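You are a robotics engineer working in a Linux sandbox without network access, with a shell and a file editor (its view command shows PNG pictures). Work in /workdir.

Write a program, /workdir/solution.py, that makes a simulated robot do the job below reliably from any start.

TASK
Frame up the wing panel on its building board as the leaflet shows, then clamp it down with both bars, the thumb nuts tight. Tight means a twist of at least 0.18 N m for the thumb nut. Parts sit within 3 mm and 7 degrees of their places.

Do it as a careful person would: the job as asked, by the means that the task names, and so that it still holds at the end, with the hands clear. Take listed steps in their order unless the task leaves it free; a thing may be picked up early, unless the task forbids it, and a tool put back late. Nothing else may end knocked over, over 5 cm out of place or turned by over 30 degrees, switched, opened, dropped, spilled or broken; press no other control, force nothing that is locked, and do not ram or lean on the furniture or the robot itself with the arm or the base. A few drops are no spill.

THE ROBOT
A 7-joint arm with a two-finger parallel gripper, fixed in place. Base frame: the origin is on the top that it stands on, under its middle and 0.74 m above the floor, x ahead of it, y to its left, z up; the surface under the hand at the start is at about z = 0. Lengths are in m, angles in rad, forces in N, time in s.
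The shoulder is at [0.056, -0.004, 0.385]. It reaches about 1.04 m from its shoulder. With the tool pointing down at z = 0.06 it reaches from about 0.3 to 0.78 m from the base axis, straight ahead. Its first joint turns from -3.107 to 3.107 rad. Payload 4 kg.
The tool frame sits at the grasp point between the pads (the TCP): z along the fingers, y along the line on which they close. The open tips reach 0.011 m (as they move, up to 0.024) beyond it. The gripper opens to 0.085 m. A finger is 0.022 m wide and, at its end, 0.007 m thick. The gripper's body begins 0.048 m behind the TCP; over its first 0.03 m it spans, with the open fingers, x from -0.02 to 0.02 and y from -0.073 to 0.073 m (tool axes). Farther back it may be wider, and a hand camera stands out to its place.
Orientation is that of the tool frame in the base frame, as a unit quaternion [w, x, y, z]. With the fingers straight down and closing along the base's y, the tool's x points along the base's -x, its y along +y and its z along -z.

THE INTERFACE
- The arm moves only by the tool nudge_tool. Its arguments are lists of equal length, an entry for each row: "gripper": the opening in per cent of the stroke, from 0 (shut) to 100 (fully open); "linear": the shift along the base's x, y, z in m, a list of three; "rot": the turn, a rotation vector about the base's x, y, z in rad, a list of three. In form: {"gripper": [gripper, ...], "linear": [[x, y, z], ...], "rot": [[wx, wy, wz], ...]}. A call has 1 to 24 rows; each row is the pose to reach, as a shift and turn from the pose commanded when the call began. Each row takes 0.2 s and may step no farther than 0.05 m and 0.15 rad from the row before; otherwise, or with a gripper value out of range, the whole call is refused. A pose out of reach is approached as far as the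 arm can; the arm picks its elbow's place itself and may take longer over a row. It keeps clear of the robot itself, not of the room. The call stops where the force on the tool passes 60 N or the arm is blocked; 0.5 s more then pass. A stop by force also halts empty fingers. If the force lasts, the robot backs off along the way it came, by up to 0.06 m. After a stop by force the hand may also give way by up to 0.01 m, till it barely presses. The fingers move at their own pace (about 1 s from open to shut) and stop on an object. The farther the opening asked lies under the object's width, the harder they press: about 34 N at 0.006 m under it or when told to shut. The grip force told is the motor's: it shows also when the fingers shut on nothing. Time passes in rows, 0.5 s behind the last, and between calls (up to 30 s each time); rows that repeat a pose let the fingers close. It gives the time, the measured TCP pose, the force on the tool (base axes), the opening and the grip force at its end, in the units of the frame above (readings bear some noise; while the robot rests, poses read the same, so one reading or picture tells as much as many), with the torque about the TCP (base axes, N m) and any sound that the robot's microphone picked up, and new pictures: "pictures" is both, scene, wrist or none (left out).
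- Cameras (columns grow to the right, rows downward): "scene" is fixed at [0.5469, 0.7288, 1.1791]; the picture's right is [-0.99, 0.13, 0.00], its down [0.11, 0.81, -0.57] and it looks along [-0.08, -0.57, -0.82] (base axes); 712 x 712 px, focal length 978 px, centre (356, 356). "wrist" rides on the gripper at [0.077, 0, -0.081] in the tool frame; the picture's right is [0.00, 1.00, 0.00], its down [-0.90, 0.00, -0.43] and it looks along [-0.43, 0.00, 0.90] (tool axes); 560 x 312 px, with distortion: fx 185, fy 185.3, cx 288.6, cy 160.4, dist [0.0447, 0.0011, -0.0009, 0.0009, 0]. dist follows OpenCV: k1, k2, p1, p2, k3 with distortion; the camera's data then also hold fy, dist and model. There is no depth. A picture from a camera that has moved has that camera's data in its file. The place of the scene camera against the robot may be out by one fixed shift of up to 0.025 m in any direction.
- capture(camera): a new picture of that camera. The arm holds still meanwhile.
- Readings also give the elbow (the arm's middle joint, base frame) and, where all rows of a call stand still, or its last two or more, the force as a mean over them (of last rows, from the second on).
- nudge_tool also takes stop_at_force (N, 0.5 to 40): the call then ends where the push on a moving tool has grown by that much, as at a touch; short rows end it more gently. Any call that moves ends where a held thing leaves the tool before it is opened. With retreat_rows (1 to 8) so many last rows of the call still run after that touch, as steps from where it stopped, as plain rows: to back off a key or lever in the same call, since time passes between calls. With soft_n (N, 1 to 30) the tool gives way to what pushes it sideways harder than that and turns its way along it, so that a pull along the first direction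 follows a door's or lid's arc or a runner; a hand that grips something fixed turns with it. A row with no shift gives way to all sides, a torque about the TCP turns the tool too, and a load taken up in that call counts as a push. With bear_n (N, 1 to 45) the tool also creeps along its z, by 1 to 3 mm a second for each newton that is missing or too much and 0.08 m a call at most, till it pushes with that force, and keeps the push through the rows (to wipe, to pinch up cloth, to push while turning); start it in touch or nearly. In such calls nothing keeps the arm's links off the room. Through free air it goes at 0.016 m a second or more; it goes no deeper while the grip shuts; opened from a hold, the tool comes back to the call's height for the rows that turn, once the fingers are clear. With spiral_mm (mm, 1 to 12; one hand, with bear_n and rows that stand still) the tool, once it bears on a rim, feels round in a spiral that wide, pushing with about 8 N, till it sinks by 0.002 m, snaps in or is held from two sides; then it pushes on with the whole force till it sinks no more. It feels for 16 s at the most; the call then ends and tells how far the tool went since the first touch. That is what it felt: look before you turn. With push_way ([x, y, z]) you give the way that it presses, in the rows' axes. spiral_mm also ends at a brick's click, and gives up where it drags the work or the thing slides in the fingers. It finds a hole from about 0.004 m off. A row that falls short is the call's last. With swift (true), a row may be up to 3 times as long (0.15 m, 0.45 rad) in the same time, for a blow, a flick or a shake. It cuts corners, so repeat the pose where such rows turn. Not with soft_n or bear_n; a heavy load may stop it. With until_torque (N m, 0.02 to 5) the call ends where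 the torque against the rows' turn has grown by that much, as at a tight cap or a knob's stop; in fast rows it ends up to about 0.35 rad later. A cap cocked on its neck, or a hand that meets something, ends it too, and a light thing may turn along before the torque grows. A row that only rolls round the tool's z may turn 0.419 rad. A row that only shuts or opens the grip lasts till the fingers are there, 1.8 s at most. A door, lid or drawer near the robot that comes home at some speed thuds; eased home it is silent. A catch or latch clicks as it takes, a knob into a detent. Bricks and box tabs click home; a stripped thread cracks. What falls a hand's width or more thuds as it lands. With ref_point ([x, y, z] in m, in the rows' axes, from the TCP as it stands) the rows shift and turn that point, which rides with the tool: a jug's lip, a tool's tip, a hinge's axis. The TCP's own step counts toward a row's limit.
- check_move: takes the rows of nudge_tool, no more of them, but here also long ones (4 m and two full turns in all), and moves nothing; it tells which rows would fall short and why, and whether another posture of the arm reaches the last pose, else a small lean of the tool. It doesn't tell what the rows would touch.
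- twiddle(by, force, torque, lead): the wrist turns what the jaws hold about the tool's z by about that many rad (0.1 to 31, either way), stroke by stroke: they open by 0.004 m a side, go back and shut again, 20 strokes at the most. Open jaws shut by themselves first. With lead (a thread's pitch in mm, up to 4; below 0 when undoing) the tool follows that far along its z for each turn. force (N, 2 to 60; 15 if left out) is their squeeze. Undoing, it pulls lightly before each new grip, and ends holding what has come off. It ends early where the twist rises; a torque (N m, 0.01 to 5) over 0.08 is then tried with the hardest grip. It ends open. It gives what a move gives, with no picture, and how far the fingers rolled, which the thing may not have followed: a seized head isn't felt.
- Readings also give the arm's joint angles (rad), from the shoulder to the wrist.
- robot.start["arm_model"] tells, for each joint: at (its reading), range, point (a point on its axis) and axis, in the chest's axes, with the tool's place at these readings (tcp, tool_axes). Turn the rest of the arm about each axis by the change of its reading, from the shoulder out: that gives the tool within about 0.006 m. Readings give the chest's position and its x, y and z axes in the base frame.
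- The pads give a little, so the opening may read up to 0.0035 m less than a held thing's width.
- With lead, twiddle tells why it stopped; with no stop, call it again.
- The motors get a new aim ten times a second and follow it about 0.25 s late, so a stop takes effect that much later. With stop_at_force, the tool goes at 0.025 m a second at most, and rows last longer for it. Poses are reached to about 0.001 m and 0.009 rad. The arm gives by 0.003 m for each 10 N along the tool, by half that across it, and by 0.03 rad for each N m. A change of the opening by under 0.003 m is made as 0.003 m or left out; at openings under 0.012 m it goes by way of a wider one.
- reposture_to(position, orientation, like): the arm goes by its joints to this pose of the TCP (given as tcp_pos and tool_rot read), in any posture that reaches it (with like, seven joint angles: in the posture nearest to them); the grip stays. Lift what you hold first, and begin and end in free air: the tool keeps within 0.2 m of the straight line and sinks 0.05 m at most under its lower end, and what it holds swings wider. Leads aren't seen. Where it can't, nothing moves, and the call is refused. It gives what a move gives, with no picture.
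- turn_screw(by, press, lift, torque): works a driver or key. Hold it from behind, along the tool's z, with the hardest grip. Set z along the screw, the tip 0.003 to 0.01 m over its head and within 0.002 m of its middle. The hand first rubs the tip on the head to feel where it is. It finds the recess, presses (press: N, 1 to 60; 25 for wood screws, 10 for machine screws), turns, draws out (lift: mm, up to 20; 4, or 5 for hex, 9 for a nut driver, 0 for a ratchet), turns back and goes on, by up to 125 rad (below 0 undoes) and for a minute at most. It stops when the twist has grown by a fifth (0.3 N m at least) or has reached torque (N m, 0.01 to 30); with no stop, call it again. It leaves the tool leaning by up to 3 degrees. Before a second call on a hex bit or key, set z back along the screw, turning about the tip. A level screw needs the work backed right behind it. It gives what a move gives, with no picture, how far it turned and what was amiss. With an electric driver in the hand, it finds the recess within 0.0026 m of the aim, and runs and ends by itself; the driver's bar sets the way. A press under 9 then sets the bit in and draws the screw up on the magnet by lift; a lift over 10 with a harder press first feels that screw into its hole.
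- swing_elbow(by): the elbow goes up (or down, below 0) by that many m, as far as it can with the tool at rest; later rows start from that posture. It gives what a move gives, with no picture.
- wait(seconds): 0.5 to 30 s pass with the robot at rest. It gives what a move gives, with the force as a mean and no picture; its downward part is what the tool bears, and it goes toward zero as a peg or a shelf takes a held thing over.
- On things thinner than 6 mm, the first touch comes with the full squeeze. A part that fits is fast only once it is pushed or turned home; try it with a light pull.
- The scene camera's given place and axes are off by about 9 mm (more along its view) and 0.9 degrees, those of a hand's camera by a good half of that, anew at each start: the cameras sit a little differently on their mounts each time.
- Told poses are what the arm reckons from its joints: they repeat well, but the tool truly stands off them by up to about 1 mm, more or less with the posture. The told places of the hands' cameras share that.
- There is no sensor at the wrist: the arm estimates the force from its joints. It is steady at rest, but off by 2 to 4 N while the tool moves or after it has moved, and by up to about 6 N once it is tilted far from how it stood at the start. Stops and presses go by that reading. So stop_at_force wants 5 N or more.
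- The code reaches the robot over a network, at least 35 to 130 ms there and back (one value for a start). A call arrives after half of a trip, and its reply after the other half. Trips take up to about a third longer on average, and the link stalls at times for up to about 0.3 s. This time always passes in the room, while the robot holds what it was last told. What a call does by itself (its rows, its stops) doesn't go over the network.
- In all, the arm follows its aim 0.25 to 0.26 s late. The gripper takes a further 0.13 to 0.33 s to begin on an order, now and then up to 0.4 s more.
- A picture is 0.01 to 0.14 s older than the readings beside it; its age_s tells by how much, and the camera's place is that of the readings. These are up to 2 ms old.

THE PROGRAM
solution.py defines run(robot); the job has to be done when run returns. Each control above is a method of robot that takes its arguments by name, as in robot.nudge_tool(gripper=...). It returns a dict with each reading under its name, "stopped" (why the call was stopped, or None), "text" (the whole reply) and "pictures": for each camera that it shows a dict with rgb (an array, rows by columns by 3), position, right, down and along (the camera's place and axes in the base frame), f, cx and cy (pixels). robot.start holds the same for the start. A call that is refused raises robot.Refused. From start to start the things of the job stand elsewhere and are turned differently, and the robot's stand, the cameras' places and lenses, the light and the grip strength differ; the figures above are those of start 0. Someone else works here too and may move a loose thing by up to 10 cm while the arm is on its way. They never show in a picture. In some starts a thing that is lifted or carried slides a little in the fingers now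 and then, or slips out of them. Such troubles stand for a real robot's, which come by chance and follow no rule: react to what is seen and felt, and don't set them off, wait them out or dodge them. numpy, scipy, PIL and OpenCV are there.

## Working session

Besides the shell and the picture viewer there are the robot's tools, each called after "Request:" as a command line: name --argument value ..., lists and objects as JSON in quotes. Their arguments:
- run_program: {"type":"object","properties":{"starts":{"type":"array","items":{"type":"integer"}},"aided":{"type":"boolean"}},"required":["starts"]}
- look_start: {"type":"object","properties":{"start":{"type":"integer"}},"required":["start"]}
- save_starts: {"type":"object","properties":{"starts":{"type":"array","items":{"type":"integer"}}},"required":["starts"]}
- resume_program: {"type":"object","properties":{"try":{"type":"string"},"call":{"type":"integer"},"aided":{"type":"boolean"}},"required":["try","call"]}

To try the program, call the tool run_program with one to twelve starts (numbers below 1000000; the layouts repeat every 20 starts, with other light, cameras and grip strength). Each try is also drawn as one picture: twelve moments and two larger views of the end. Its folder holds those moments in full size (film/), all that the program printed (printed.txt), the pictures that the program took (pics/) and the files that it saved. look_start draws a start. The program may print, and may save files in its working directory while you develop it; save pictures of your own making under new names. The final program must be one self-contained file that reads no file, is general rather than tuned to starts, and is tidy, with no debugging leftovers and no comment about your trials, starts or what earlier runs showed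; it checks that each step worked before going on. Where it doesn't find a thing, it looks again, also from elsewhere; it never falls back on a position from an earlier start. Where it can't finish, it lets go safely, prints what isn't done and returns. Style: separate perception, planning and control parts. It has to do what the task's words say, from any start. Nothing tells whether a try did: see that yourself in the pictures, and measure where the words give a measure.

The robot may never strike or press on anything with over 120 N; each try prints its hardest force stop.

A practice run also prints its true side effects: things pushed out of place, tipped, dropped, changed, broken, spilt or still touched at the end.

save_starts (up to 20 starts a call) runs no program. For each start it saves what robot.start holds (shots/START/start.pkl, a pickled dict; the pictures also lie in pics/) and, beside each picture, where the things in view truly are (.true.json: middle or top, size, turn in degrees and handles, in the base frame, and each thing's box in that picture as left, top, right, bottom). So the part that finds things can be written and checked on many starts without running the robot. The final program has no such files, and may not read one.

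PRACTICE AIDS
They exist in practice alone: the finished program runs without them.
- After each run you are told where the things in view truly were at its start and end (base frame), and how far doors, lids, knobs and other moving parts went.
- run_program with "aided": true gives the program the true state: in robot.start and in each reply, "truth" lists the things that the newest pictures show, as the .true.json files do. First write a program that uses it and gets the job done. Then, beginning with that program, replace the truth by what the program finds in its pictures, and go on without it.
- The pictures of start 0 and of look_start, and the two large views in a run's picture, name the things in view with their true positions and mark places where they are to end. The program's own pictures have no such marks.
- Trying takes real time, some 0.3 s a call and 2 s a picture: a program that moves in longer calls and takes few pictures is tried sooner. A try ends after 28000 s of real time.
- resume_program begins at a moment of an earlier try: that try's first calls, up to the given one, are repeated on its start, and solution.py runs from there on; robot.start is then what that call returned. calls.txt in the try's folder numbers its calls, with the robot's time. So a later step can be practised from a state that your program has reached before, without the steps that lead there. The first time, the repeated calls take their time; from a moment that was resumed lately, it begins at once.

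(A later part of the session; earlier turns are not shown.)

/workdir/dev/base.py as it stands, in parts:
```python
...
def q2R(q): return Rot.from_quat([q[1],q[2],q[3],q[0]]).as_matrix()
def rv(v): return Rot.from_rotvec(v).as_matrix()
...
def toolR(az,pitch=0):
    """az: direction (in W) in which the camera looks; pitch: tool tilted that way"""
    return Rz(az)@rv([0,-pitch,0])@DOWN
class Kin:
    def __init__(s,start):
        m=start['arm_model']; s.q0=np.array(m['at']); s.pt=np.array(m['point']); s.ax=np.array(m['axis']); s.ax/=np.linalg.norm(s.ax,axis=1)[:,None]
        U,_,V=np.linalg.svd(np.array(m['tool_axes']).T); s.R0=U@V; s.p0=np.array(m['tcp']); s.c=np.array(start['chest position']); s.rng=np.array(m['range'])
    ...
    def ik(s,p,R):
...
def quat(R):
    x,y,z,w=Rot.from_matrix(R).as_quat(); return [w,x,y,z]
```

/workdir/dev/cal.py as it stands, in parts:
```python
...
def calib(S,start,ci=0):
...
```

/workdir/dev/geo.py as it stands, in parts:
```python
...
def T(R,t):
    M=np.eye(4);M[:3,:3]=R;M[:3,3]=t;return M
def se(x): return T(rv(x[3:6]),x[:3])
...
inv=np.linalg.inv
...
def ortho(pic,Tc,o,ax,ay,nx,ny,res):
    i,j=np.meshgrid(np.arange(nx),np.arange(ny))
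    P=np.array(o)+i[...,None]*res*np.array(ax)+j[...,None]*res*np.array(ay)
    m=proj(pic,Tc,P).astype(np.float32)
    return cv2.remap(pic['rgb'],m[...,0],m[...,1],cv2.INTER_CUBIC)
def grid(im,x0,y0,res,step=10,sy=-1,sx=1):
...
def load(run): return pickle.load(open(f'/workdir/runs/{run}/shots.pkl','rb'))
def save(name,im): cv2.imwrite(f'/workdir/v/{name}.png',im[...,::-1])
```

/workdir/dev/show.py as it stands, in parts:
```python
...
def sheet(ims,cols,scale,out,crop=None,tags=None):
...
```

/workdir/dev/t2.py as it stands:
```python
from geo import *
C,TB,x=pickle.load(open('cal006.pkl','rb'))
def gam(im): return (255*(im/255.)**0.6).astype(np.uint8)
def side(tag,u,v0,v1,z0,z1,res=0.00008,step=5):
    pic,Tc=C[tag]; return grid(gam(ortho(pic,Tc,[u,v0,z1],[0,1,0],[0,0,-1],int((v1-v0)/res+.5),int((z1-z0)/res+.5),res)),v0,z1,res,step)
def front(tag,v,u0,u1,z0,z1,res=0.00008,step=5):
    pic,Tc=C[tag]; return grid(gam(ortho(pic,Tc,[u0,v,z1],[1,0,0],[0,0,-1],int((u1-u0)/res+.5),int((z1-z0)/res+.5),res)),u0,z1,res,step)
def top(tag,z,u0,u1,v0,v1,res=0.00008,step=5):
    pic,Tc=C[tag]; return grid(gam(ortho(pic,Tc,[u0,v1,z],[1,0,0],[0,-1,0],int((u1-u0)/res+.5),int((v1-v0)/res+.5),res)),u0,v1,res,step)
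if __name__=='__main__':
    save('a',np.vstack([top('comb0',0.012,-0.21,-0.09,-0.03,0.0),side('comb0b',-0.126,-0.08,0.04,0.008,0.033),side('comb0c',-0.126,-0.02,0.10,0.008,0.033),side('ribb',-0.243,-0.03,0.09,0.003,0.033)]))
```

View /workdir/start0/pics/000_scene.png

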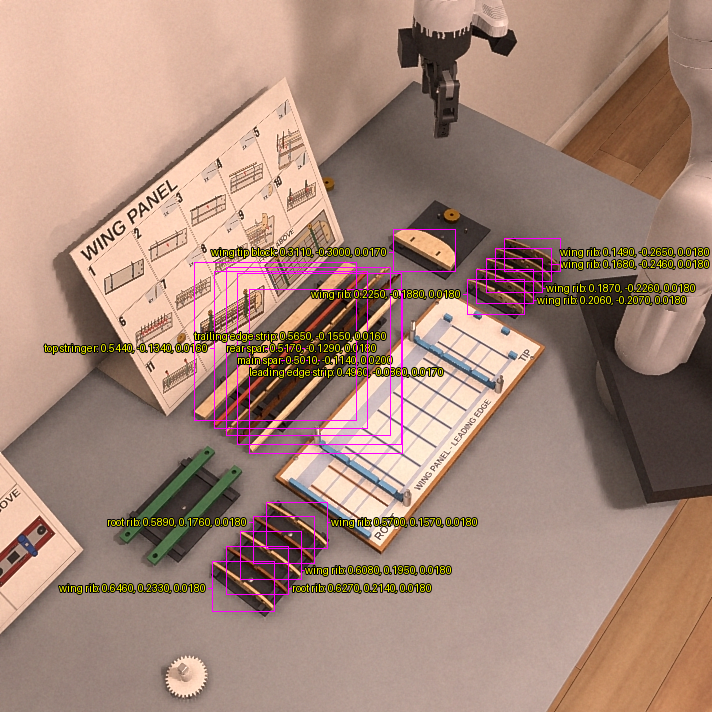

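```bash
cd /workdir/dev; cat show.py; cat e3.py; cat e4.py; python -c "
from geo import *
S=load('004_start7'); print([(i,s['tag']) for i,s in enumerate(S)])
S=load('006_start6'); print([(i,s['tag']) for i,s in enumerate(S)])
S=load('003_start7'); print([(i,s['tag']) for i,s in enumerate(S)])
"; cat /workdir/shots/0/pics/000_scene.true.json | head -c 3000
```

```text
import pickle, sys, cv2, numpy as np
def load(run): return pickle.load(open(f'/workdir/runs/{run}/shots.pkl','rb'))
def sheet(ims,cols,scale,out,crop=None,tags=None):
    o=[]
    for k,im in enumerate(ims):
        if crop: im=im[crop[1]:crop[3],crop[0]:crop[2]]
        im=cv2.resize(im,None,fx=scale,fy=scale,interpolation=cv2.INTER_CUBIC)[...,::-1].copy()
        if tags: cv2.putText(im,tags[k],(4,16),0,0.5,(0,0,255),1)
        o.append(im)
    while len(o)%cols: o.append(o[0]*0)
    cv2.imwrite(out,np.vstack([np.hstack(o[i:i+cols]) for i in range(0,len(o),cols)]))
def run(robot):
    RW,tW=frame(robot); a=Arm(robot)
    def go(p,R,**k): return a.go(RW@np.array(p)+tW,RW@R,**k)
    go([0,-0.15,0.25],toolR(np.pi/2))
    go([0,-0.15,0.12],toolR(np.pi/2),hold=2)
    def rd(): return np.r_[a.p,Rot.from_matrix(a.R@R0.T).as_rotvec()]*1000
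    R0=a.R; z=rd(); tot=np.zeros(6)
    def step(d,n=1,**k):
        d=np.array(d,float); tot[:]+=d
        a.last=robot.nudge_tool(gripper=[100]*n,linear=[(d[:3]/1000).tolist()]*n,rot=[(d[3:]/1000).tolist()]*n,**k)
        print(tot,(rd()-z).round(1),a.last['joint angles'],a.last['force'],a.last['time_s'])
    for i in range(2): step([0]*6)
    for ax,sz in((0,0.3),(1,0.3),(2,0.3),(5,2)):
        print('axis',ax)
        for sg in [1]*6+[-1]*8+[1]*2:
            d=np.zeros(6); d[ax]=sg*sz; step(d)
    print('big')
    for d in ([20,0,0,0,0,0],[-20,0,0,0,0,0],[0,20,0,0,0,0],[0,-20,0,0,0,0],[0,0,20,0,0,0],[0,0,-20,0,0,0],[0,0,0,0,0,100],[0,0,0,0,0,-100]):
        step(d); step([0]*6,3)
    print(a.last['text'])
def run(robot):
    RW,tW=frame(robot); a=Arm(robot); K=Kin(robot.start); D=np.radians
    def go(p,R,**k): return a.go(RW@np.array(p)+tW,RW@R,**k)
    def rep(p,R):
        p=RW@np.array(p)+tW;R=RW@R;q=K.ik(p,R)
        if q is None: print('no ik'); return False
        try: a.last=robot.reposture_to(position=p.tolist(),orientation=quat(R),like=q.tolist())
        except robot.Refused as e: print('refused',e); return False
        print('like',q,'got',a.last['joint angles'],a.last['time_s']); return True
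    def cam(c,R,tag,scene=False,direct=False):
        p=np.array(c)-R@CAM
        if not direct:
            a.go(np.r_[a.p[:2],0.17])
            if not rep(np.r_[p[:2],0.17],R): return
        go(p,R,hold=2,step=0.03); r=a.shot(tag); print(tag,RW.T@(a.p-tW)-p,a.last['joint angles'])
        if scene: a.shot(tag,'scene')
    S=-np.pi/2
    cam([0,-0.1,0.2],toolR(S),'S0',True)
    cam([-0.1,-0.1,0.16],toolR(S),'S1',True,True)
    cam([0.1,-0.1,0.16],toolR(S),'S2',False,True)
    cam([-0.075,-0.172,0.065],toolR(np.pi,D(45)),'comb0',True)
    cam([-0.09,-0.195,0.06],toolR(np.pi,D(45)),'comb0b',False,True)
    cam([-0.09,-0.13,0.06],toolR(np.pi,D(45)),'comb0c',False,True)
    cam([-0.185,-0.143,0.065],toolR(np.pi,D(45)),'rib')
    cam([-0.205,-0.16,0.06],toolR(np.pi,D(45)),'ribb',False,True)
    cam([-0.205,-0.12,0.06],toolR(np.pi,D(45)),'ribc',False,True)
    cam([-0.16,0.01,0.06],toolR(np.pi,D(45)),'bars',False)
    cam([0.25,0.01,0.065],toolR(np.pi,D(45)),'ends',False)
    cam([0.225,0.01,0.06],toolR(np.pi,D(45)),'endsb',False,True)
    cam([0.05,-0.172,0.065],toolR(0,D(45)),'comb1',True)
    cam([0.13,-0.172,0.065],toolR(0,D(45)),'stops',False)
    cam([-0.23,0.01,0.06],toolR(0,D(45)),'rootends',False)
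    cam([0.17,-0.05,0.07],toolR(np.pi/2,D(35)),'spartip',True)
    cam([0.17,-0.035,0.065],toolR(np.pi/2,D(35)),'spartipb',False,True)
    cam([0.0,-0.035,0.065],toolR(np.pi/2,D(35)),'sparmid',False,True)
    cam([-0.17,-0.035,0.065],toolR(np.pi/2,D(35)),'sparroot',False,True)
    cam([-0.125,-0.16,0.085],toolR(np.pi/2,D(45)),'stud',False)
    cam([0.17,-0.2,0.07],toolR(np.pi/2,D(40)),'stopside',False)
    a.go(np.r_[a.p[:2],0.17])
    a.save()
[(0, 'top_-0.3'), (1, 'top_-0.15'), (2, 'top_0'), (3, 'top_0.15'), (4, 'top_0.3'), (5, 'topb_0.3'), (6, 'topb_0.15'), (7, 'topb_0'), (8, 'topb_-0.15'), (9, 'topb_-0.3'), (10, 'n_-0.3'), (11, 'n_-0.15'), (12, 'n_0'), (13, 'n_0.15'), (14, 'n_0.3'), (15, 'w_0.38'), (16, 'w_0.3'), (17, 'w_0.2'), (18, 'w_0.1'), (19, 'w_0'), (20, 'w_-0.1'), (21, 'w_-0.2'), (22, 'wb_-0.2'), (23, 'wb_-0.1'), (24, 'wb_0.2'), (25, 'wb_0.3'), (26, 'e_0.2'), (27, 'e_0.1'), (28, 'e_0'), (29, 'e_-0.1'), (30, 'e_-0.2'), (31, 'e_-0.3'), (32, 'e_-0.4'), (33, 'eb_-0.4'), (34, 'eb_-0.3'), (35, 'eb_-0.2'), (36, 'eb_0.1'), (37, 'eb_0.2')]
[(0, 'S0'), (1, 'S0'), (2, 'S1'), (3, 'S1'), (4, 'S2'), (5, 'comb0'), (6, 'comb0'), (7, 'comb0b'), (8, 'comb0c'), (9, 'rib'), (10, 'ribb'), (11, 'ribc'), (12, 'bars'), (13, 'ends'), (14, 'endsb'), (15, 'comb1'), (16, 'comb1'), (17, 'stops'), (18, 'spartip'), (19, 'spartip'), (20, 'spartipb'), (21, 'sparmid'), (22, 'sparroot'), (23, 'stud')]
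[(0, 'over'), (1, 'leaf'), (2, 'leaf_0.19_-0.13'), (3, 'leaf_0.19_-0.055'), (4, 'leaf_0.19_0.025'), (5, 'leaf_0.19_0.1'), (6, 'leaf_0.19_0.18'), (7, 'leaf_0.11_0.18'), (8, 'leaf_0.11_0.1'), (9, 'leaf_0.11_0.025'), (10, 'leaf_0.11_-0.055'), (11, 'leaf_0.11_-0.13'), (12, 'leaf_0.06_-0.13'), (13, 'leaf_0.06_-0.055'), (14, 'leaf_0.06_0.025'), (15, 'leaf_0.06_0.1'), (16, 'leaf_0.06_0.18')]
{"time_s": 0.0, "things": [{"name": "leading edge strip", "centre": [0.496, -0.086, 0.017], "size": [0.354, 0.006, 0.01], "yaw": -135.0, "tilt": 0, "foot_top_z": [0.012, 0.023], "box": [249, 289, 402, 453]}, {"name": "main spar", "centre": [0.501, -0.114, 0.02], "size": [0.386, 0.003, 0.016], "yaw": -135.0, "tilt": 0, "foot_top_z": [0.012, 0.028], "box": [237, 273, 401, 444]}, {"name": "rear spar", "centre": [0.517, -0.129, 0.018], "size": [0.386, 0.003, 0.011], "yaw": -135.0, "tilt": 0, "foot_top_z": [0.012, 0.023], "box": [226, 267, 390, 435]}, {"name": "top stringer", "centre": [0.544, -0.134, 0.016], "size": [0.354, 0.005, 0.007], "yaw": -135.0, "tilt": 0, "foot_top_z": [0.012, 0.019], "box": [214, 271, 367, 428]}, {"name": "trailing edge strip", "centre": [0.565, -0.155, 0.016], "size": [0.354, 0.022, 0.007], "yaw": -135.0, "tilt": 0, "foot_top_z": [0.012, 0.019], "box": [194, 262, 356, 420]}, {"name": "root rib", "centre": [0.627, 0.214, 0.018], "size": [0.003, 0.102, 0.019], "yaw": -135.0, "tilt": 0, "foot_top_z": [0.008, 0.027], "box": [226, 546, 288, 594]}, {"name": "root rib", "centre": [0.589, 0.176, 0.018], "size": [0.003, 0.102, 0.019], "yaw": -135.0, "tilt": 0, "foot_top_z": [0.008, 0.027], "box": [253, 516, 314, 563]}, {"name": "wing rib", "centre": [0.646, 0.233, 0.018], "size": [0.003, 0.102, 0.019], "yaw": -135.0, "tilt": 0, "foot_top_z": [0.008, 0.027], "box": [212, 561,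 274, 611]}, {"name": "wing rib", "centre": [0.608, 0.195, 0.018], "size": [0.003, 0.102, 0.019], "yaw": -135.0, "tilt": 0, "foot_top_z": [0.008, 0.027], "box": [240, 531, 301, 579]}, {"name": "wing rib", "centre": [0.57, 0.157, 0.018], "size": [0.003, 0.102, 0.019], "yaw": -135.0, "tilt": 0, "foot_top_z": [0.008, 0.027], "box": [266, 502, 327, 548]}, {"name": "wing rib", "centre": [0.225, -0.188, 0.018], "size": [0.003, 0.102, 0.019], "yaw": -135.0, "tilt": 0, "foot_top_z": [0.008, 0.027], "box": [467, 279, 524, 314]}, {"name": "wing rib", "centre": [0.206, -0.207, 0.018], "size": [0.003, 0.102, 0.019], "yaw": -135.0, "tilt": 0, "foot_top_z": [0.008, 0.027], "box": [476, 269, 533, 303]}, {"name": "wing rib", "centre": [0.187, -0.226, 0.018], "size": [0.003, 0.102, 0.019], "yaw": -135.0, "tilt": 0, "foot_top_z": [0.008, 0.027], "box": [486, 258, 542, 292]}, {"name": "wing rib", "centre": [0.168, -0.246, 0.018], "size": [0.003, 0.102, 0.019], "yaw": -135.0, "tilt": 0, "foot_top_z": [0.008, 0.027], "box": [495, 248, 551, 281]}, {"name": "wing rib", "centre": [0.149, -0.265, 0.018], "size": [0.003, 0.102, 0.019], "yaw": -135.0, "tilt": 0, "foot_top_z": [0.008, 0.027], "box": [504, 238, 560, 271]}, {"name": "wing tip block", "centre": [0.311, -0.3, 0.017], "size": [0.037, 0.112, 0.01], "yaw": -135.0, "tilt": 0, "foot_top_z": [0.012, 0.022], "box": [393, 229, 455, 271]}]}
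```

```bash
cd /workdir/dev; python -c "
from show import *
S=load('004_start7'); idx=[0,2,4,5,7,9]
sheet([S[i]['pic']['rgb'] for i in idx],2,1.4,'/workdir/v/a.png',tags=[S[i]['tag'] for i in idx])
S=load('006_start6'); idx=[5,9,12,13,17,23]
sheet([S[i]['pic']['rgb'] for i in idx],2,1.4,'/workdir/v/b.png',tags=[S[i]['tag'] for i in idx])
S=load('003_start7'); idx=[1,4,9,15]
sheet([S[i]['pic']['rgb'][::-1,::-1] for i in idx],2,1.4,'/workdir/v/c.png',tags=[S[i]['tag'] for i in idx])
"
```

```text
(no output)
```

View /workdir/v/a.png

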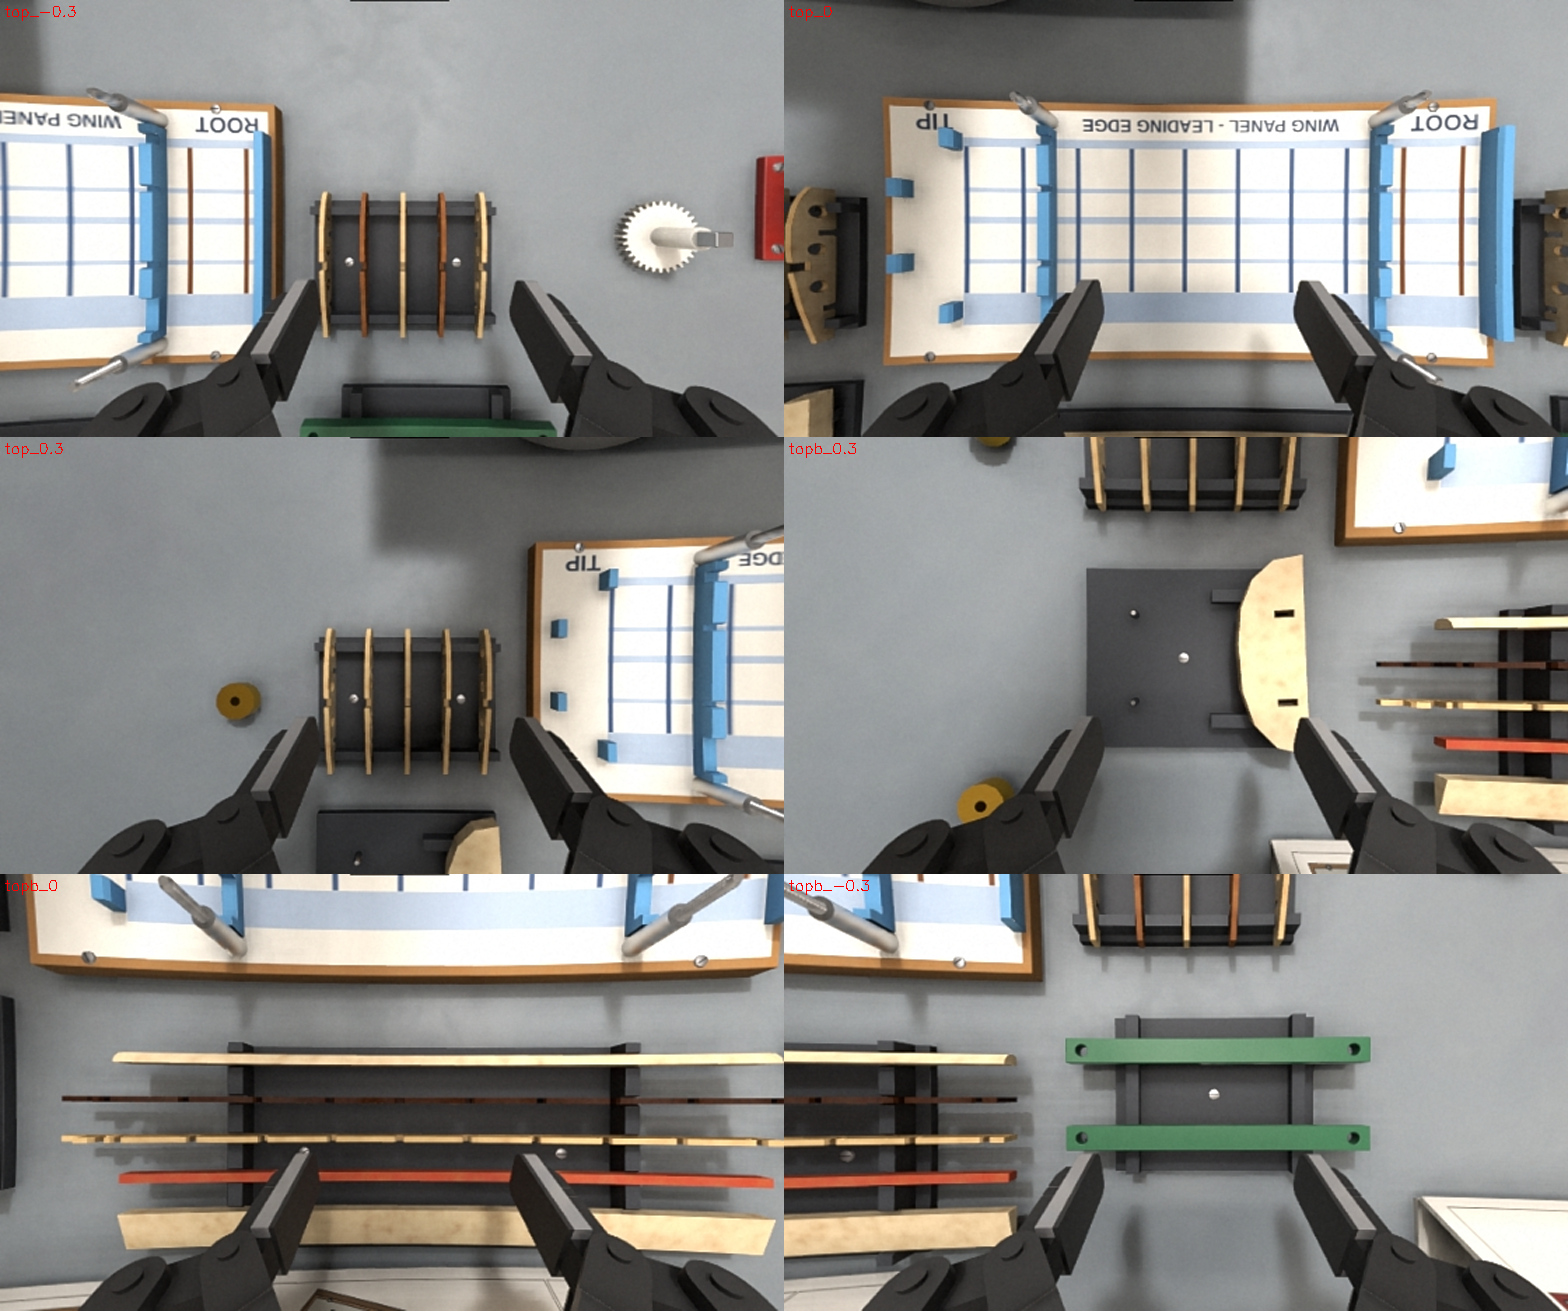

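View /workdir/v/b.png

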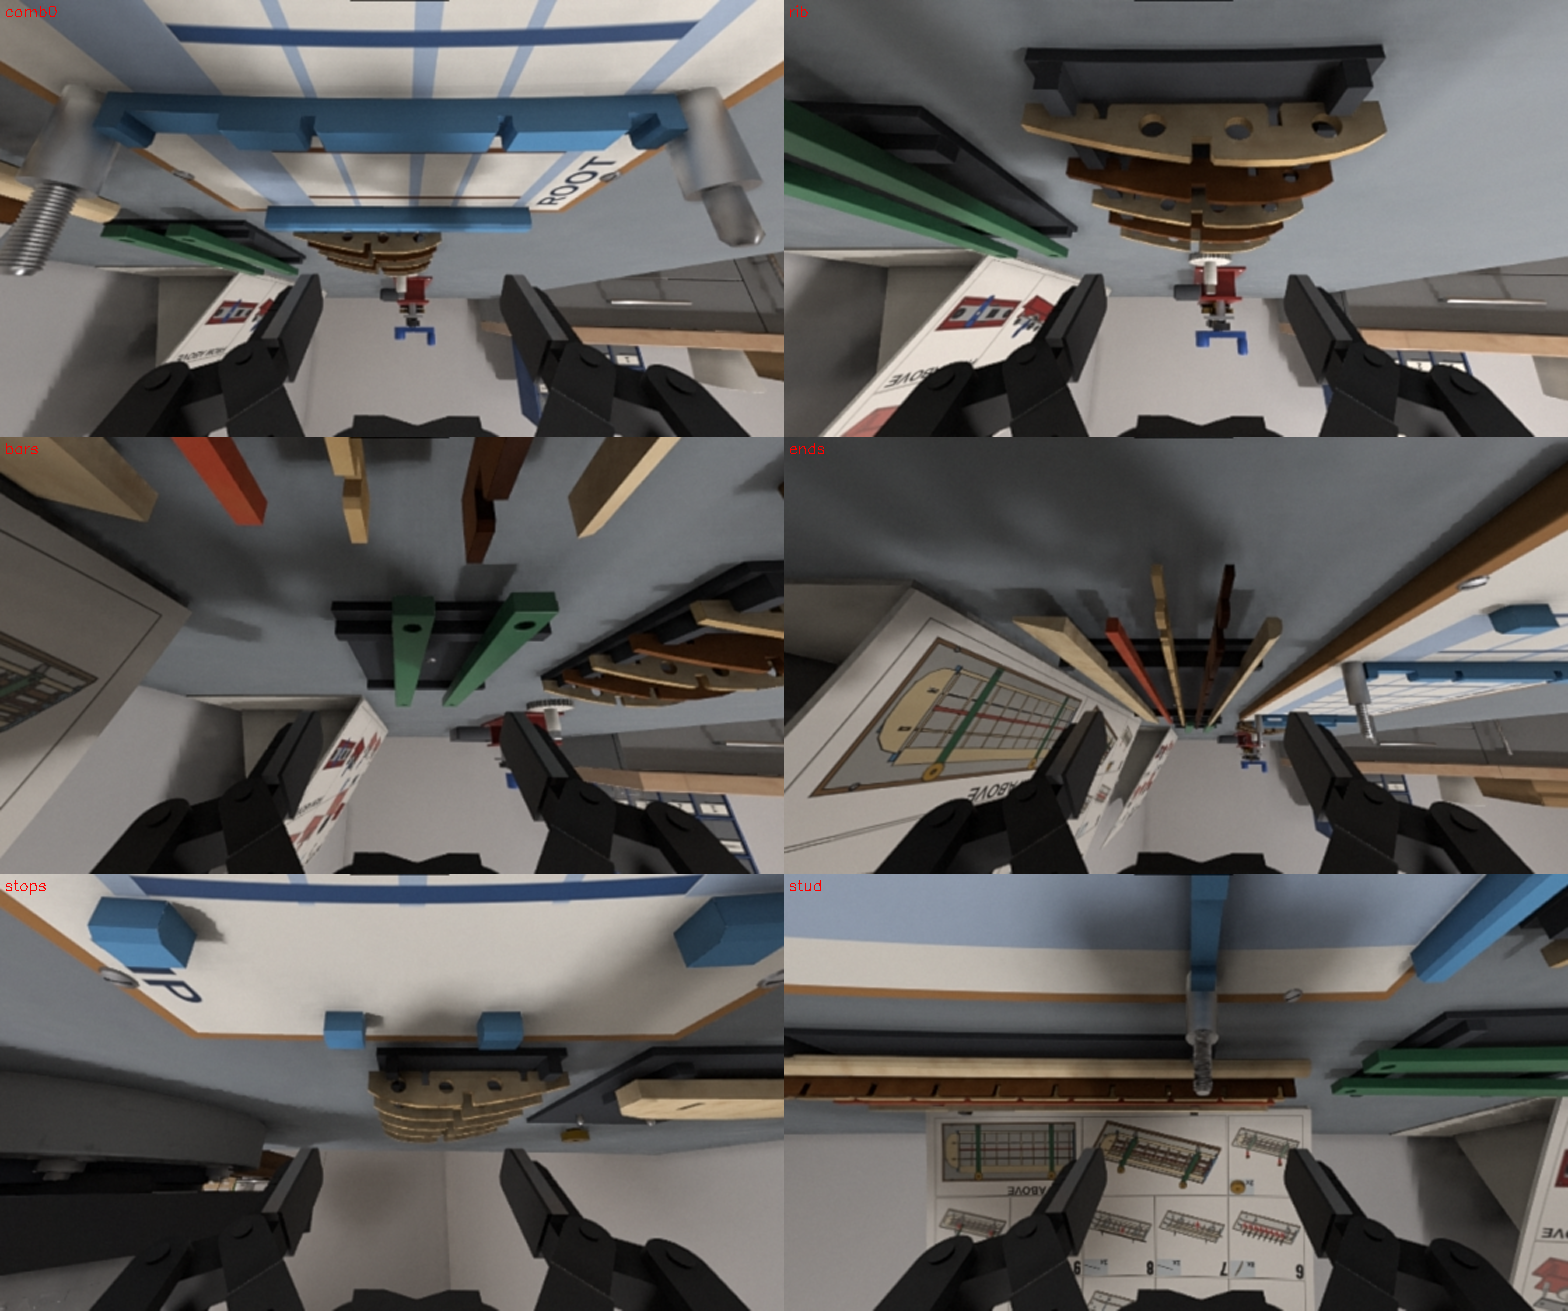

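View /workdir/v/c.png

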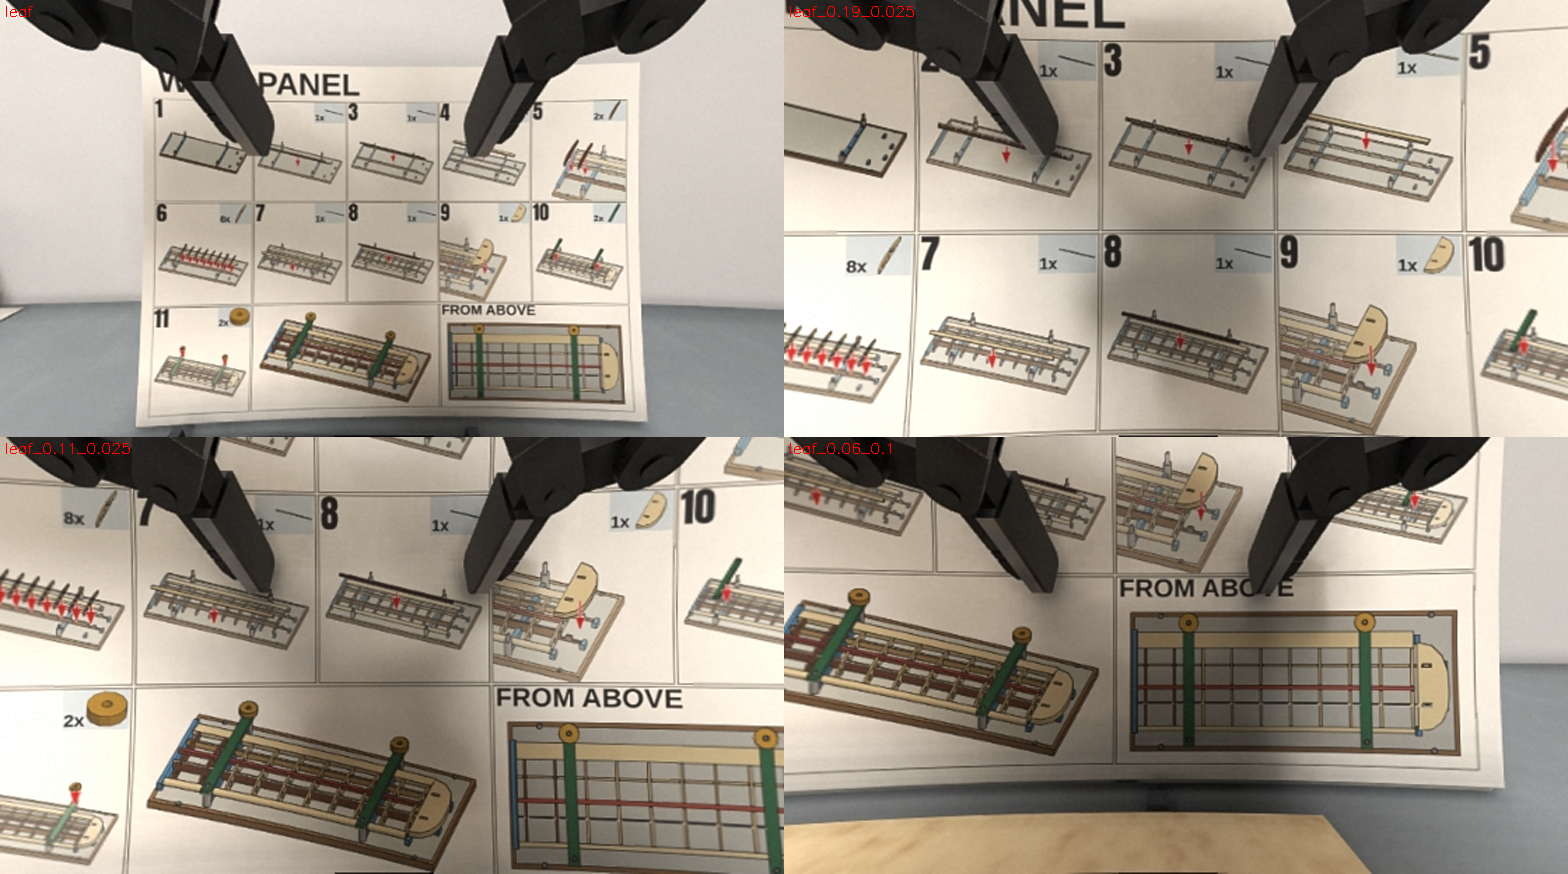

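```bash
cd /workdir/dev; cat > t3.py <<'EOF'
from geo import *
from t2 import gam
S=pickle.load(open('scn.pkl','rb'))
o=[]
a=np.radians(20); 
for i,(pic,Tc,TB) in enumerate(S):
    up=np.array([0,np.sin(a),np.cos(a)])
    im=ortho(pic,Tc,np.array([-0.28,0.29,0])+up*0.33,[1,0,0],-up,380,250,0.0015)
    im=grid(im,-0.28,0.33,0.0015,100); cv2.putText(im,str(i),(5,240),0,0.6,(255,255,0),2); o.append(im)
save('a',np.vstack([np.hstack(o[i:i+4]) for i in range(0,20,4)]))
s=pickle.load(open('/workdir/shots/0/start.pkl','rb')); print(s['arm_model']); print(s.keys())
EOF
python t3.py
```

```text
{'at': [-0.78191, 0.29095, 0.07505, 1.83452, -0.02601, 1.01753, -2.27399], 'range': [[-3.05433, 3.05433], [-2.19911, 2.19911], [-3.05433, 3.05433], [0.03491, 2.53073], [-3.05433, 3.05433], [-2.04204, 2.04204], [-3.05433, 3.05433]], 'point': [[0.06, 0.0, -0.1283], [0.0562, -0.0038, 0.0], [0.0946, -0.0509, 0.2016], [0.1422, -0.0892, 0.403], [0.2617, -0.2202, 0.2932], [0.3201, -0.2887, 0.2375], [0.3203, -0.2885, 0.07]], 'axis': [[0.0, 0.0, 1.0], [0.7046, 0.7096, 0.0], [-0.2036, 0.2021, -0.958], [0.7536, 0.657, -0.0215], [-0.5503, 0.6484, 0.526], [0.7626, 0.6468, 0.0005], [0.0, -0.0009, 1.0]], 'slides': [False, False, False, False, False, False, False], 'tcp': [0.3203, -0.2884, -0.072], 'tool_axes': [[-1.0, -0.0002, 0.0], [-0.0002, 1.0, 0.0009], [0.0, 0.0009, -1.0]]}
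dict_keys(['stopped', 'text', 'time_s', 'tcp_pos', 'tool_rot', 'force', 'torque', 'width', 'grasp_force', 'joint angles', 'elbow', 'chest position', 'chest axes', 'pictures', 'arm_model'])
```

View /workdir/v/a.png

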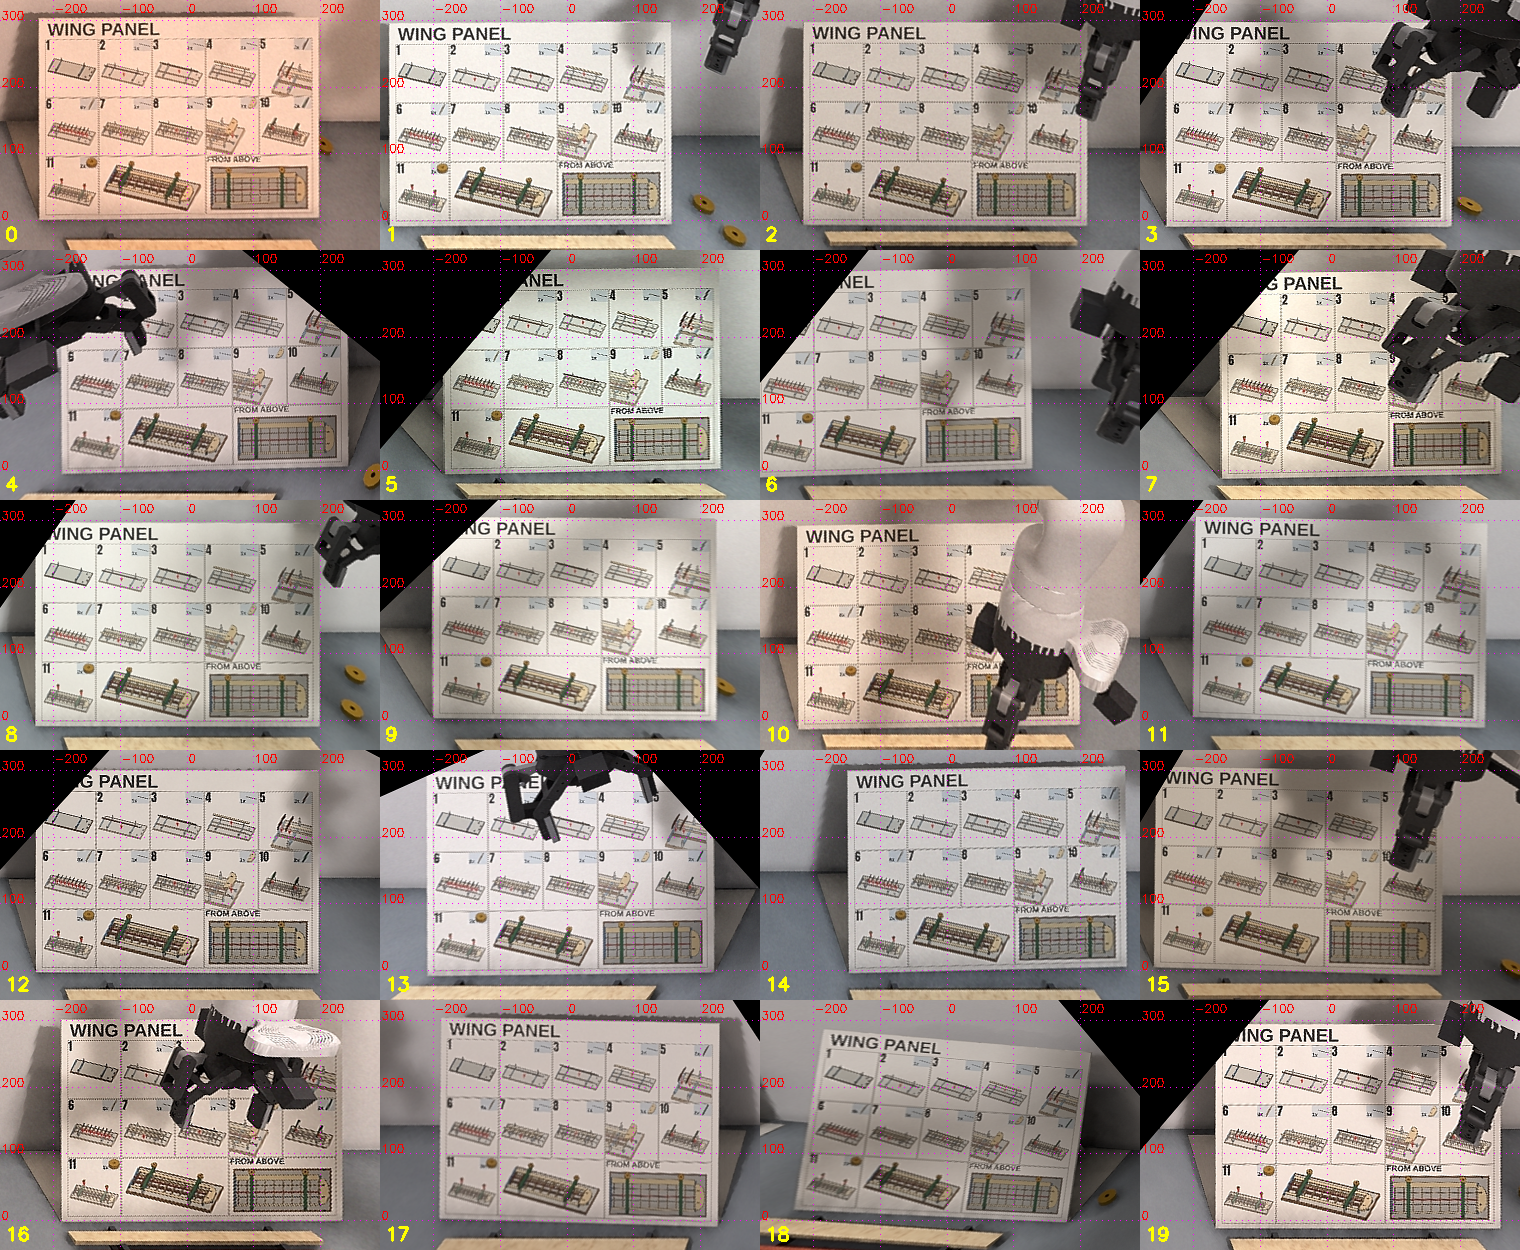

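```bash
cd /workdir/dev; cat > lib1.py <<'EOF'
import sys; sys.path.insert(0,'/workdir/dev')
from geo import *
import planfit, cal, time
from base import Kin, quat, q2R, toolR
D=np.radians
def tip(w): return 0.011+(0.05705*np.sqrt(1-((w/2-0.005)/0.05705)**2)-0.043)*13/14
class Arm:
    def __init__(s,robot):
        s.r=robot; s.last=robot.start; s.g=100.; s.shots=[]; s.K=Kin(robot.start); s.cmd=s.meas(); s.TB=np.eye(4)
    def meas(s): return T(q2R(s.last['tool_rot']),s.last['tcp_pos'])
    def at(s): return inv(s.TB)@s.meas()
    def go(s,M,w=None,step=0.04,rstep=0.12,hold=0,**kw):
        M=s.TB@M
        if w is not None: s.g=w/0.085*100
        while True:
            d=M[:3,3]-s.cmd[:3,3]; r=Rot.from_matrix(M[:3,:3]@s.cmd[:3,:3].T).as_rotvec()
            n=max(1,int(np.ceil(max(np.linalg.norm(d)/step,np.linalg.norm(r)/rstep)))); m=min(n,24-hold)
            f=[(i+1)/n for i in range(m)]+[m/n]*hold
            s.last=s.r.nudge_tool(gripper=[s.g]*len(f),linear=[(d*k).tolist() for k in f],rot=[(r*k).tolist() for k in f],**kw)
            if s.last['stopped']: s.cmd=s.meas(); return False
            s.cmd=T(rv(r*m/n)@s.cmd[:3,:3],s.cmd[:3,3]+d*m/n)
            if m==n: return True
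    def grip(s,w,n=2):
        s.g=w/0.085*100; s.last=s.r.nudge_tool(gripper=[s.g]*n,linear=[[0,0,0]]*n,rot=[[0,0,0]]*n); return s.last['width']
    def rep(s,M,like=None):
        M=s.TB@M
        q=s.K.ik(M[:3,3],M[:3,:3]) if like is None else np.array(like)
        if q is None: print('no ik'); return False
        try: s.last=s.r.reposture_to(position=M[:3,3].tolist(),orientation=quat(M[:3,:3]),like=q.tolist())
        except s.r.Refused as e: print('refused',e); return False
        s.cmd=M; return True
    def shot(s,tag,cam='wrist'):
        r=s.r.capture(camera=cam)
        s.shots.append(dict(tag=tag,cam=cam,pic=r['pictures'][cam],p=s.meas()[:3,3],R=s.meas()[:3,:3],width=s.last['width'],q=s.last['joint angles'],truth=r.get('truth'),TB=s.TB))
        return r
    def save(s): pickle.dump(s.shots,open('shots.pkl','wb'))
    def say(s,tag,M=None):
        e='' if M is None else (1000*np.r_[s.at()[:3,3]-M[:3,3],Rot.from_matrix(s.at()[:3,:3]@M[:3,:3].T).as_rotvec()]).round(1)
        print(tag,e,'F',(s.TB[:3,:3].T@s.last['force']).round(1),'w %.1f'%(1000*s.last['width']),s.last['grasp_force'],s.last['stopped'] or '')
def things(r):
    t=r['truth']; return t['things'] if isinstance(t,dict) else t
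def pose(p,az,pitch=0): return T(toolR(az,pitch),p)
def up(M,d): M=M.copy(); M[2,3]+=d; return M
def calibrate(a,start):
    a.TB=cal.Wof(start)@se(np.array([0.0045,-0.1735,0,0,0,0]))
    n=len(a.shots)
    a.go(up(a.at(),0.0))
    for k,(p,az) in enumerate([([-0.05,0.06,0.14],-90),([-0.1,0.0,0.09],180),([0.0,0.0,0.09],180),([0.0,0.0,0.09],0),([-0.1,0.0,0.09],0)]):
        M=pose(p,D(az))
        if a.rep(M): a.say('rep',M); a.shot('cal%d'%k)
    C,TB,x=cal.calib(a.shots[n:],start); a.TB=TB; a.X=se(x[:6]); 
    pickle.dump((TB,x),open('cal.pkl','wb'))
EOF
cat > e5.py <<'EOF'
import sys; sys.path.insert(0,'/workdir/dev')
from lib1 import *
import os
def run(robot):
    start=int(os.getcwd().split('start')[-1]); a=Arm(robot); calibrate(a,start)
    M=pose([-0.004,0.0,0.1],0); a.rep(M); a.say('rep',M)
    for d in (0.0003,0.0006,0.0009,0.0012):
        N=M@se(np.array([d,d,d,0,0,d*4])); a.rep(N,a.last['joint angles']); a.say('rep %.4f t %.1f'%(d,a.last['time_s']),N)
        a.grip(0.085); a.say('  hold',N)
        a.go(up(N,-0.03),hold=1); a.say('  down',up(N,-0.03))
        a.go(N,hold=1); a.say('  up',N)
    for name,v0,v1,w,dz in (('main',0.1735,-0.021,0.003,0.002),('rear',0.1955,0.029,0.003,0.002),('te',0.2475,0.0622,0.022,-0.002)):
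        G=pose([-0.004 if w<0.01 else -0.02,v0,0.012+dz+tip(w)],0); P=G.copy(); P[1,3]=v1; P[2,3]+=0.006
        a.go(up(G,0.07),w=w+0.012); a.rep(up(G,0.03)); a.shot(name+'_pre')
        a.go(G,step=0.01,hold=1); a.say(name+' at',G)
        a.grip(0); a.say('grip',G)
        a.go(up(G,0.07),step=0.02); a.say('lift'); a.shot(name+'_lift')
        a.go(up(P,0.06)); a.rep(up(P,0.012),a.last['joint angles']); a.say('hover',up(P,0.012)); a.shot(name+'_hover'); a.shot(name+'_hover','scene')
        a.go(up(P,-0.002),step=0.003,stop_at_force=8); a.say('down',P); a.shot(name+'_down')
        a.grip(w+0.012); a.say('open',P)
        a.go(up(P,0.06),step=0.02); r=a.shot(name+'_after')
        for t in things(r):
            if t['name'].startswith(name[:2].replace('te','tr')): print(t['name'],(inv(a.TB)@[*t['centre'],1])[:3]*1000,t['yaw'],t['tilt'])
    a.save()
EOF
cp e5.py ../solution.py
```

```text
(no output)
```

Request:
run_program --starts '[6]' --aided true

```text
start 6: the program ran to its end; ended at 93 s after 76 calls; force stops 24, the hardest at 89 N; side effects: none; picture: runs/007_start6/film.png
truly, at the start (base frame, m): leading edge strip middle [0.567, -0.015, 0.017], turned -135.0 degrees; main spar middle [0.572, -0.043, 0.02], turned -135.0 degrees; rear spar middle [0.588, -0.059, 0.018], turned -135.0 degrees; top stringer middle [0.614, -0.063, 0.016], turned -135.0 degrees; trailing edge strip middle [0.636, -0.084, 0.016], turned -135.0 degrees; root rib middle [0.698, 0.285, 0.018], turned -135.0 degrees; root rib middle [0.66, 0.247, 0.018], turned -135.0 degrees; wing rib middle [0.717, 0.304, 0.018], turned -135.0 degrees; wing rib middle [0.679, 0.266, 0.018], turned -135.0 degrees; wing rib middle [0.641, 0.228, 0.018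], turned -135.0 degrees; wing rib middle [0.296, -0.117, 0.018], turned -135.0 degrees; wing rib middle [0.277, -0.137, 0.018], turned -135.0 degrees; wing rib middle [0.258, -0.156, 0.018], turned -135.0 degrees; wing rib middle [0.239, -0.175, 0.018], turned -135.0 degrees; wing rib middle [0.219, -0.194, 0.018], turned -135.0 degrees; wing tip block middle [0.382, -0.229, 0.017], turned -135.0 degrees
truly, at the end (base frame, m): leading edge strip middle [0.6, -0.044, 0.018], turned -135.0 degrees; main spar middle [0.6, -0.069, 0.021], turned -135.0 degrees; rear spar middle [0.599, -0.067, 0.018], turned -135.0 degrees; top stringer middle [0.615, -0.063, 0.016], turned -135.0 degrees; trailing edge strip middle [0.636, -0.084, 0.016], turned -135.0 degrees; root rib middle [0.698, 0.285, 0.018], turned -135.0 degrees; root rib middle [0.66, 0.247, 0.018], turned -135.0 degrees; wing rib middle [0.717, 0.304, 0.018], turned -135.0 degrees; wing rib middle [0.679, 0.266, 0.018], turned -135.0 degrees; wing rib middle [0.641, 0.228, 0.018], turned -135.0 degrees; wing rib middle [0.296, -0.117, 0.018], turned -135.0 degrees; wing rib middle [0.277, -0.137, 0.018], turned -135.0 degrees; wing rib middle [0.258, -0.156, 0.018], turned -135.0 degrees; wing rib middle [0.239, -0.175, 0.018], turned -135.0 degrees; wing rib middle [0.219, -0.194, 0.018], turned -135.0 degrees; wing tip block middle [0.382, -0.229, 0.017], turned -135.0 degrees
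ed its limit at 89 N (the readings are from after the stop); the commanded pose is now the measured one
down [ -9.1 100.   88.3  62.9  16.  -21.9] F [ 1. -5.  6.] w 0.0 0.8 stopped in row 3: the force on the tool changed by as much as was asked; the commanded pose now lies on the row's line, as far along as the tool got
open [ -9.3 100.3  88.3  62.9  16.  -21.9] F [-0.1 -1.7  2.2] w 15.2 0.1 
main spar [ -3.737  173.4254 116.4044] -135.0 0
rear at [ -11.5 -103.1   94.2  -65.1   -0.2   16.8] F [ 3.3 -0.9  7.8] w 13.3 0.2 stopped in row 4: the force on the tool passed its limit at 70 N (the readings are from after the stop); the commanded pose is now the measured one
grip [ -13.3 -101.    94.5  -61.5   -1.8   14.9] F [-0.5  2.2  5.5] w 0.0 24.0 
lift  F [ 3.  -4.1  6. ] w 0.0 24.0 stopped in row 6: the force on the tool passed its limit at 67 N (the readings are from after the stop); the commanded pose is now the measured one
hover [ -8.3  81.7  64.9  94.7  35.2 -28.1] F [ 0.8 -0.5  4.4] w 0.0 23.7 the force on the tool passed its limit at 73 N (the readings are from after the stop); the commanded pose is now the measured one
down [ -8.2  81.6  77.   93.7  37.9 -31.9] F [-0.  -2.5  2.1] w 0.0 23.7 stopped in row 3: the force on the tool changed by as much as was asked; the commanded pose now lies on the row's line, as far along as the tool got
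open [ -8.2  84.5  77.9  98.8  40.  -34.5] F [2.5 2.6 3. ] w 15.5 0.1 
rear spar [ -3.7012 196.0569 114.4515] -135.0 0
te at [   1.7  -76.9   78.4 -142.3  -39.7    5.6] F [  2.4 -11.6  11.8] w 69.6 0.1 stopped in row 4: the force on the tool passed its limit at 62 N (the readings are from after the stop); the commanded pose is now the measured one
grip [   1.4  -97.7   85.3 -211.9  -60.8    6.1] F [  1.9 -31.6  28.8] w 16.3 25.1 
lift  F [ 3.5 -6.4  8.7] w 13.7 25.9 stopped in row 4: the arm was blocked (hand on something outside); the commanded pose is now the measured one
hover [ -0.6  58.1  68.6 -15.1 -10.1 -24.5] F [ 1.7 -2.4  4. ] w 0.0 26.5 the force on the tool passed its limit at 88 N (the readings are from after the stop); the commanded pose is now the measured one
down [ -0.7  58.   80.6 -19.6 -10.5 -24.5] F [ 1.  -2.3  2.3] w 0.0 27.1 stopped in row 3: the force on the tool changed by as much as was asked; the commanded pose now lies on the row's line, as far along as the tool got
open [ -0.2  60.   80.9 -16.2  -7.5 -22.6] F [1.6 2.  1.1] w 34.8 0.0 
trailing edge strip [-19.8828 247.7054 112.5592] -135.0 0
```

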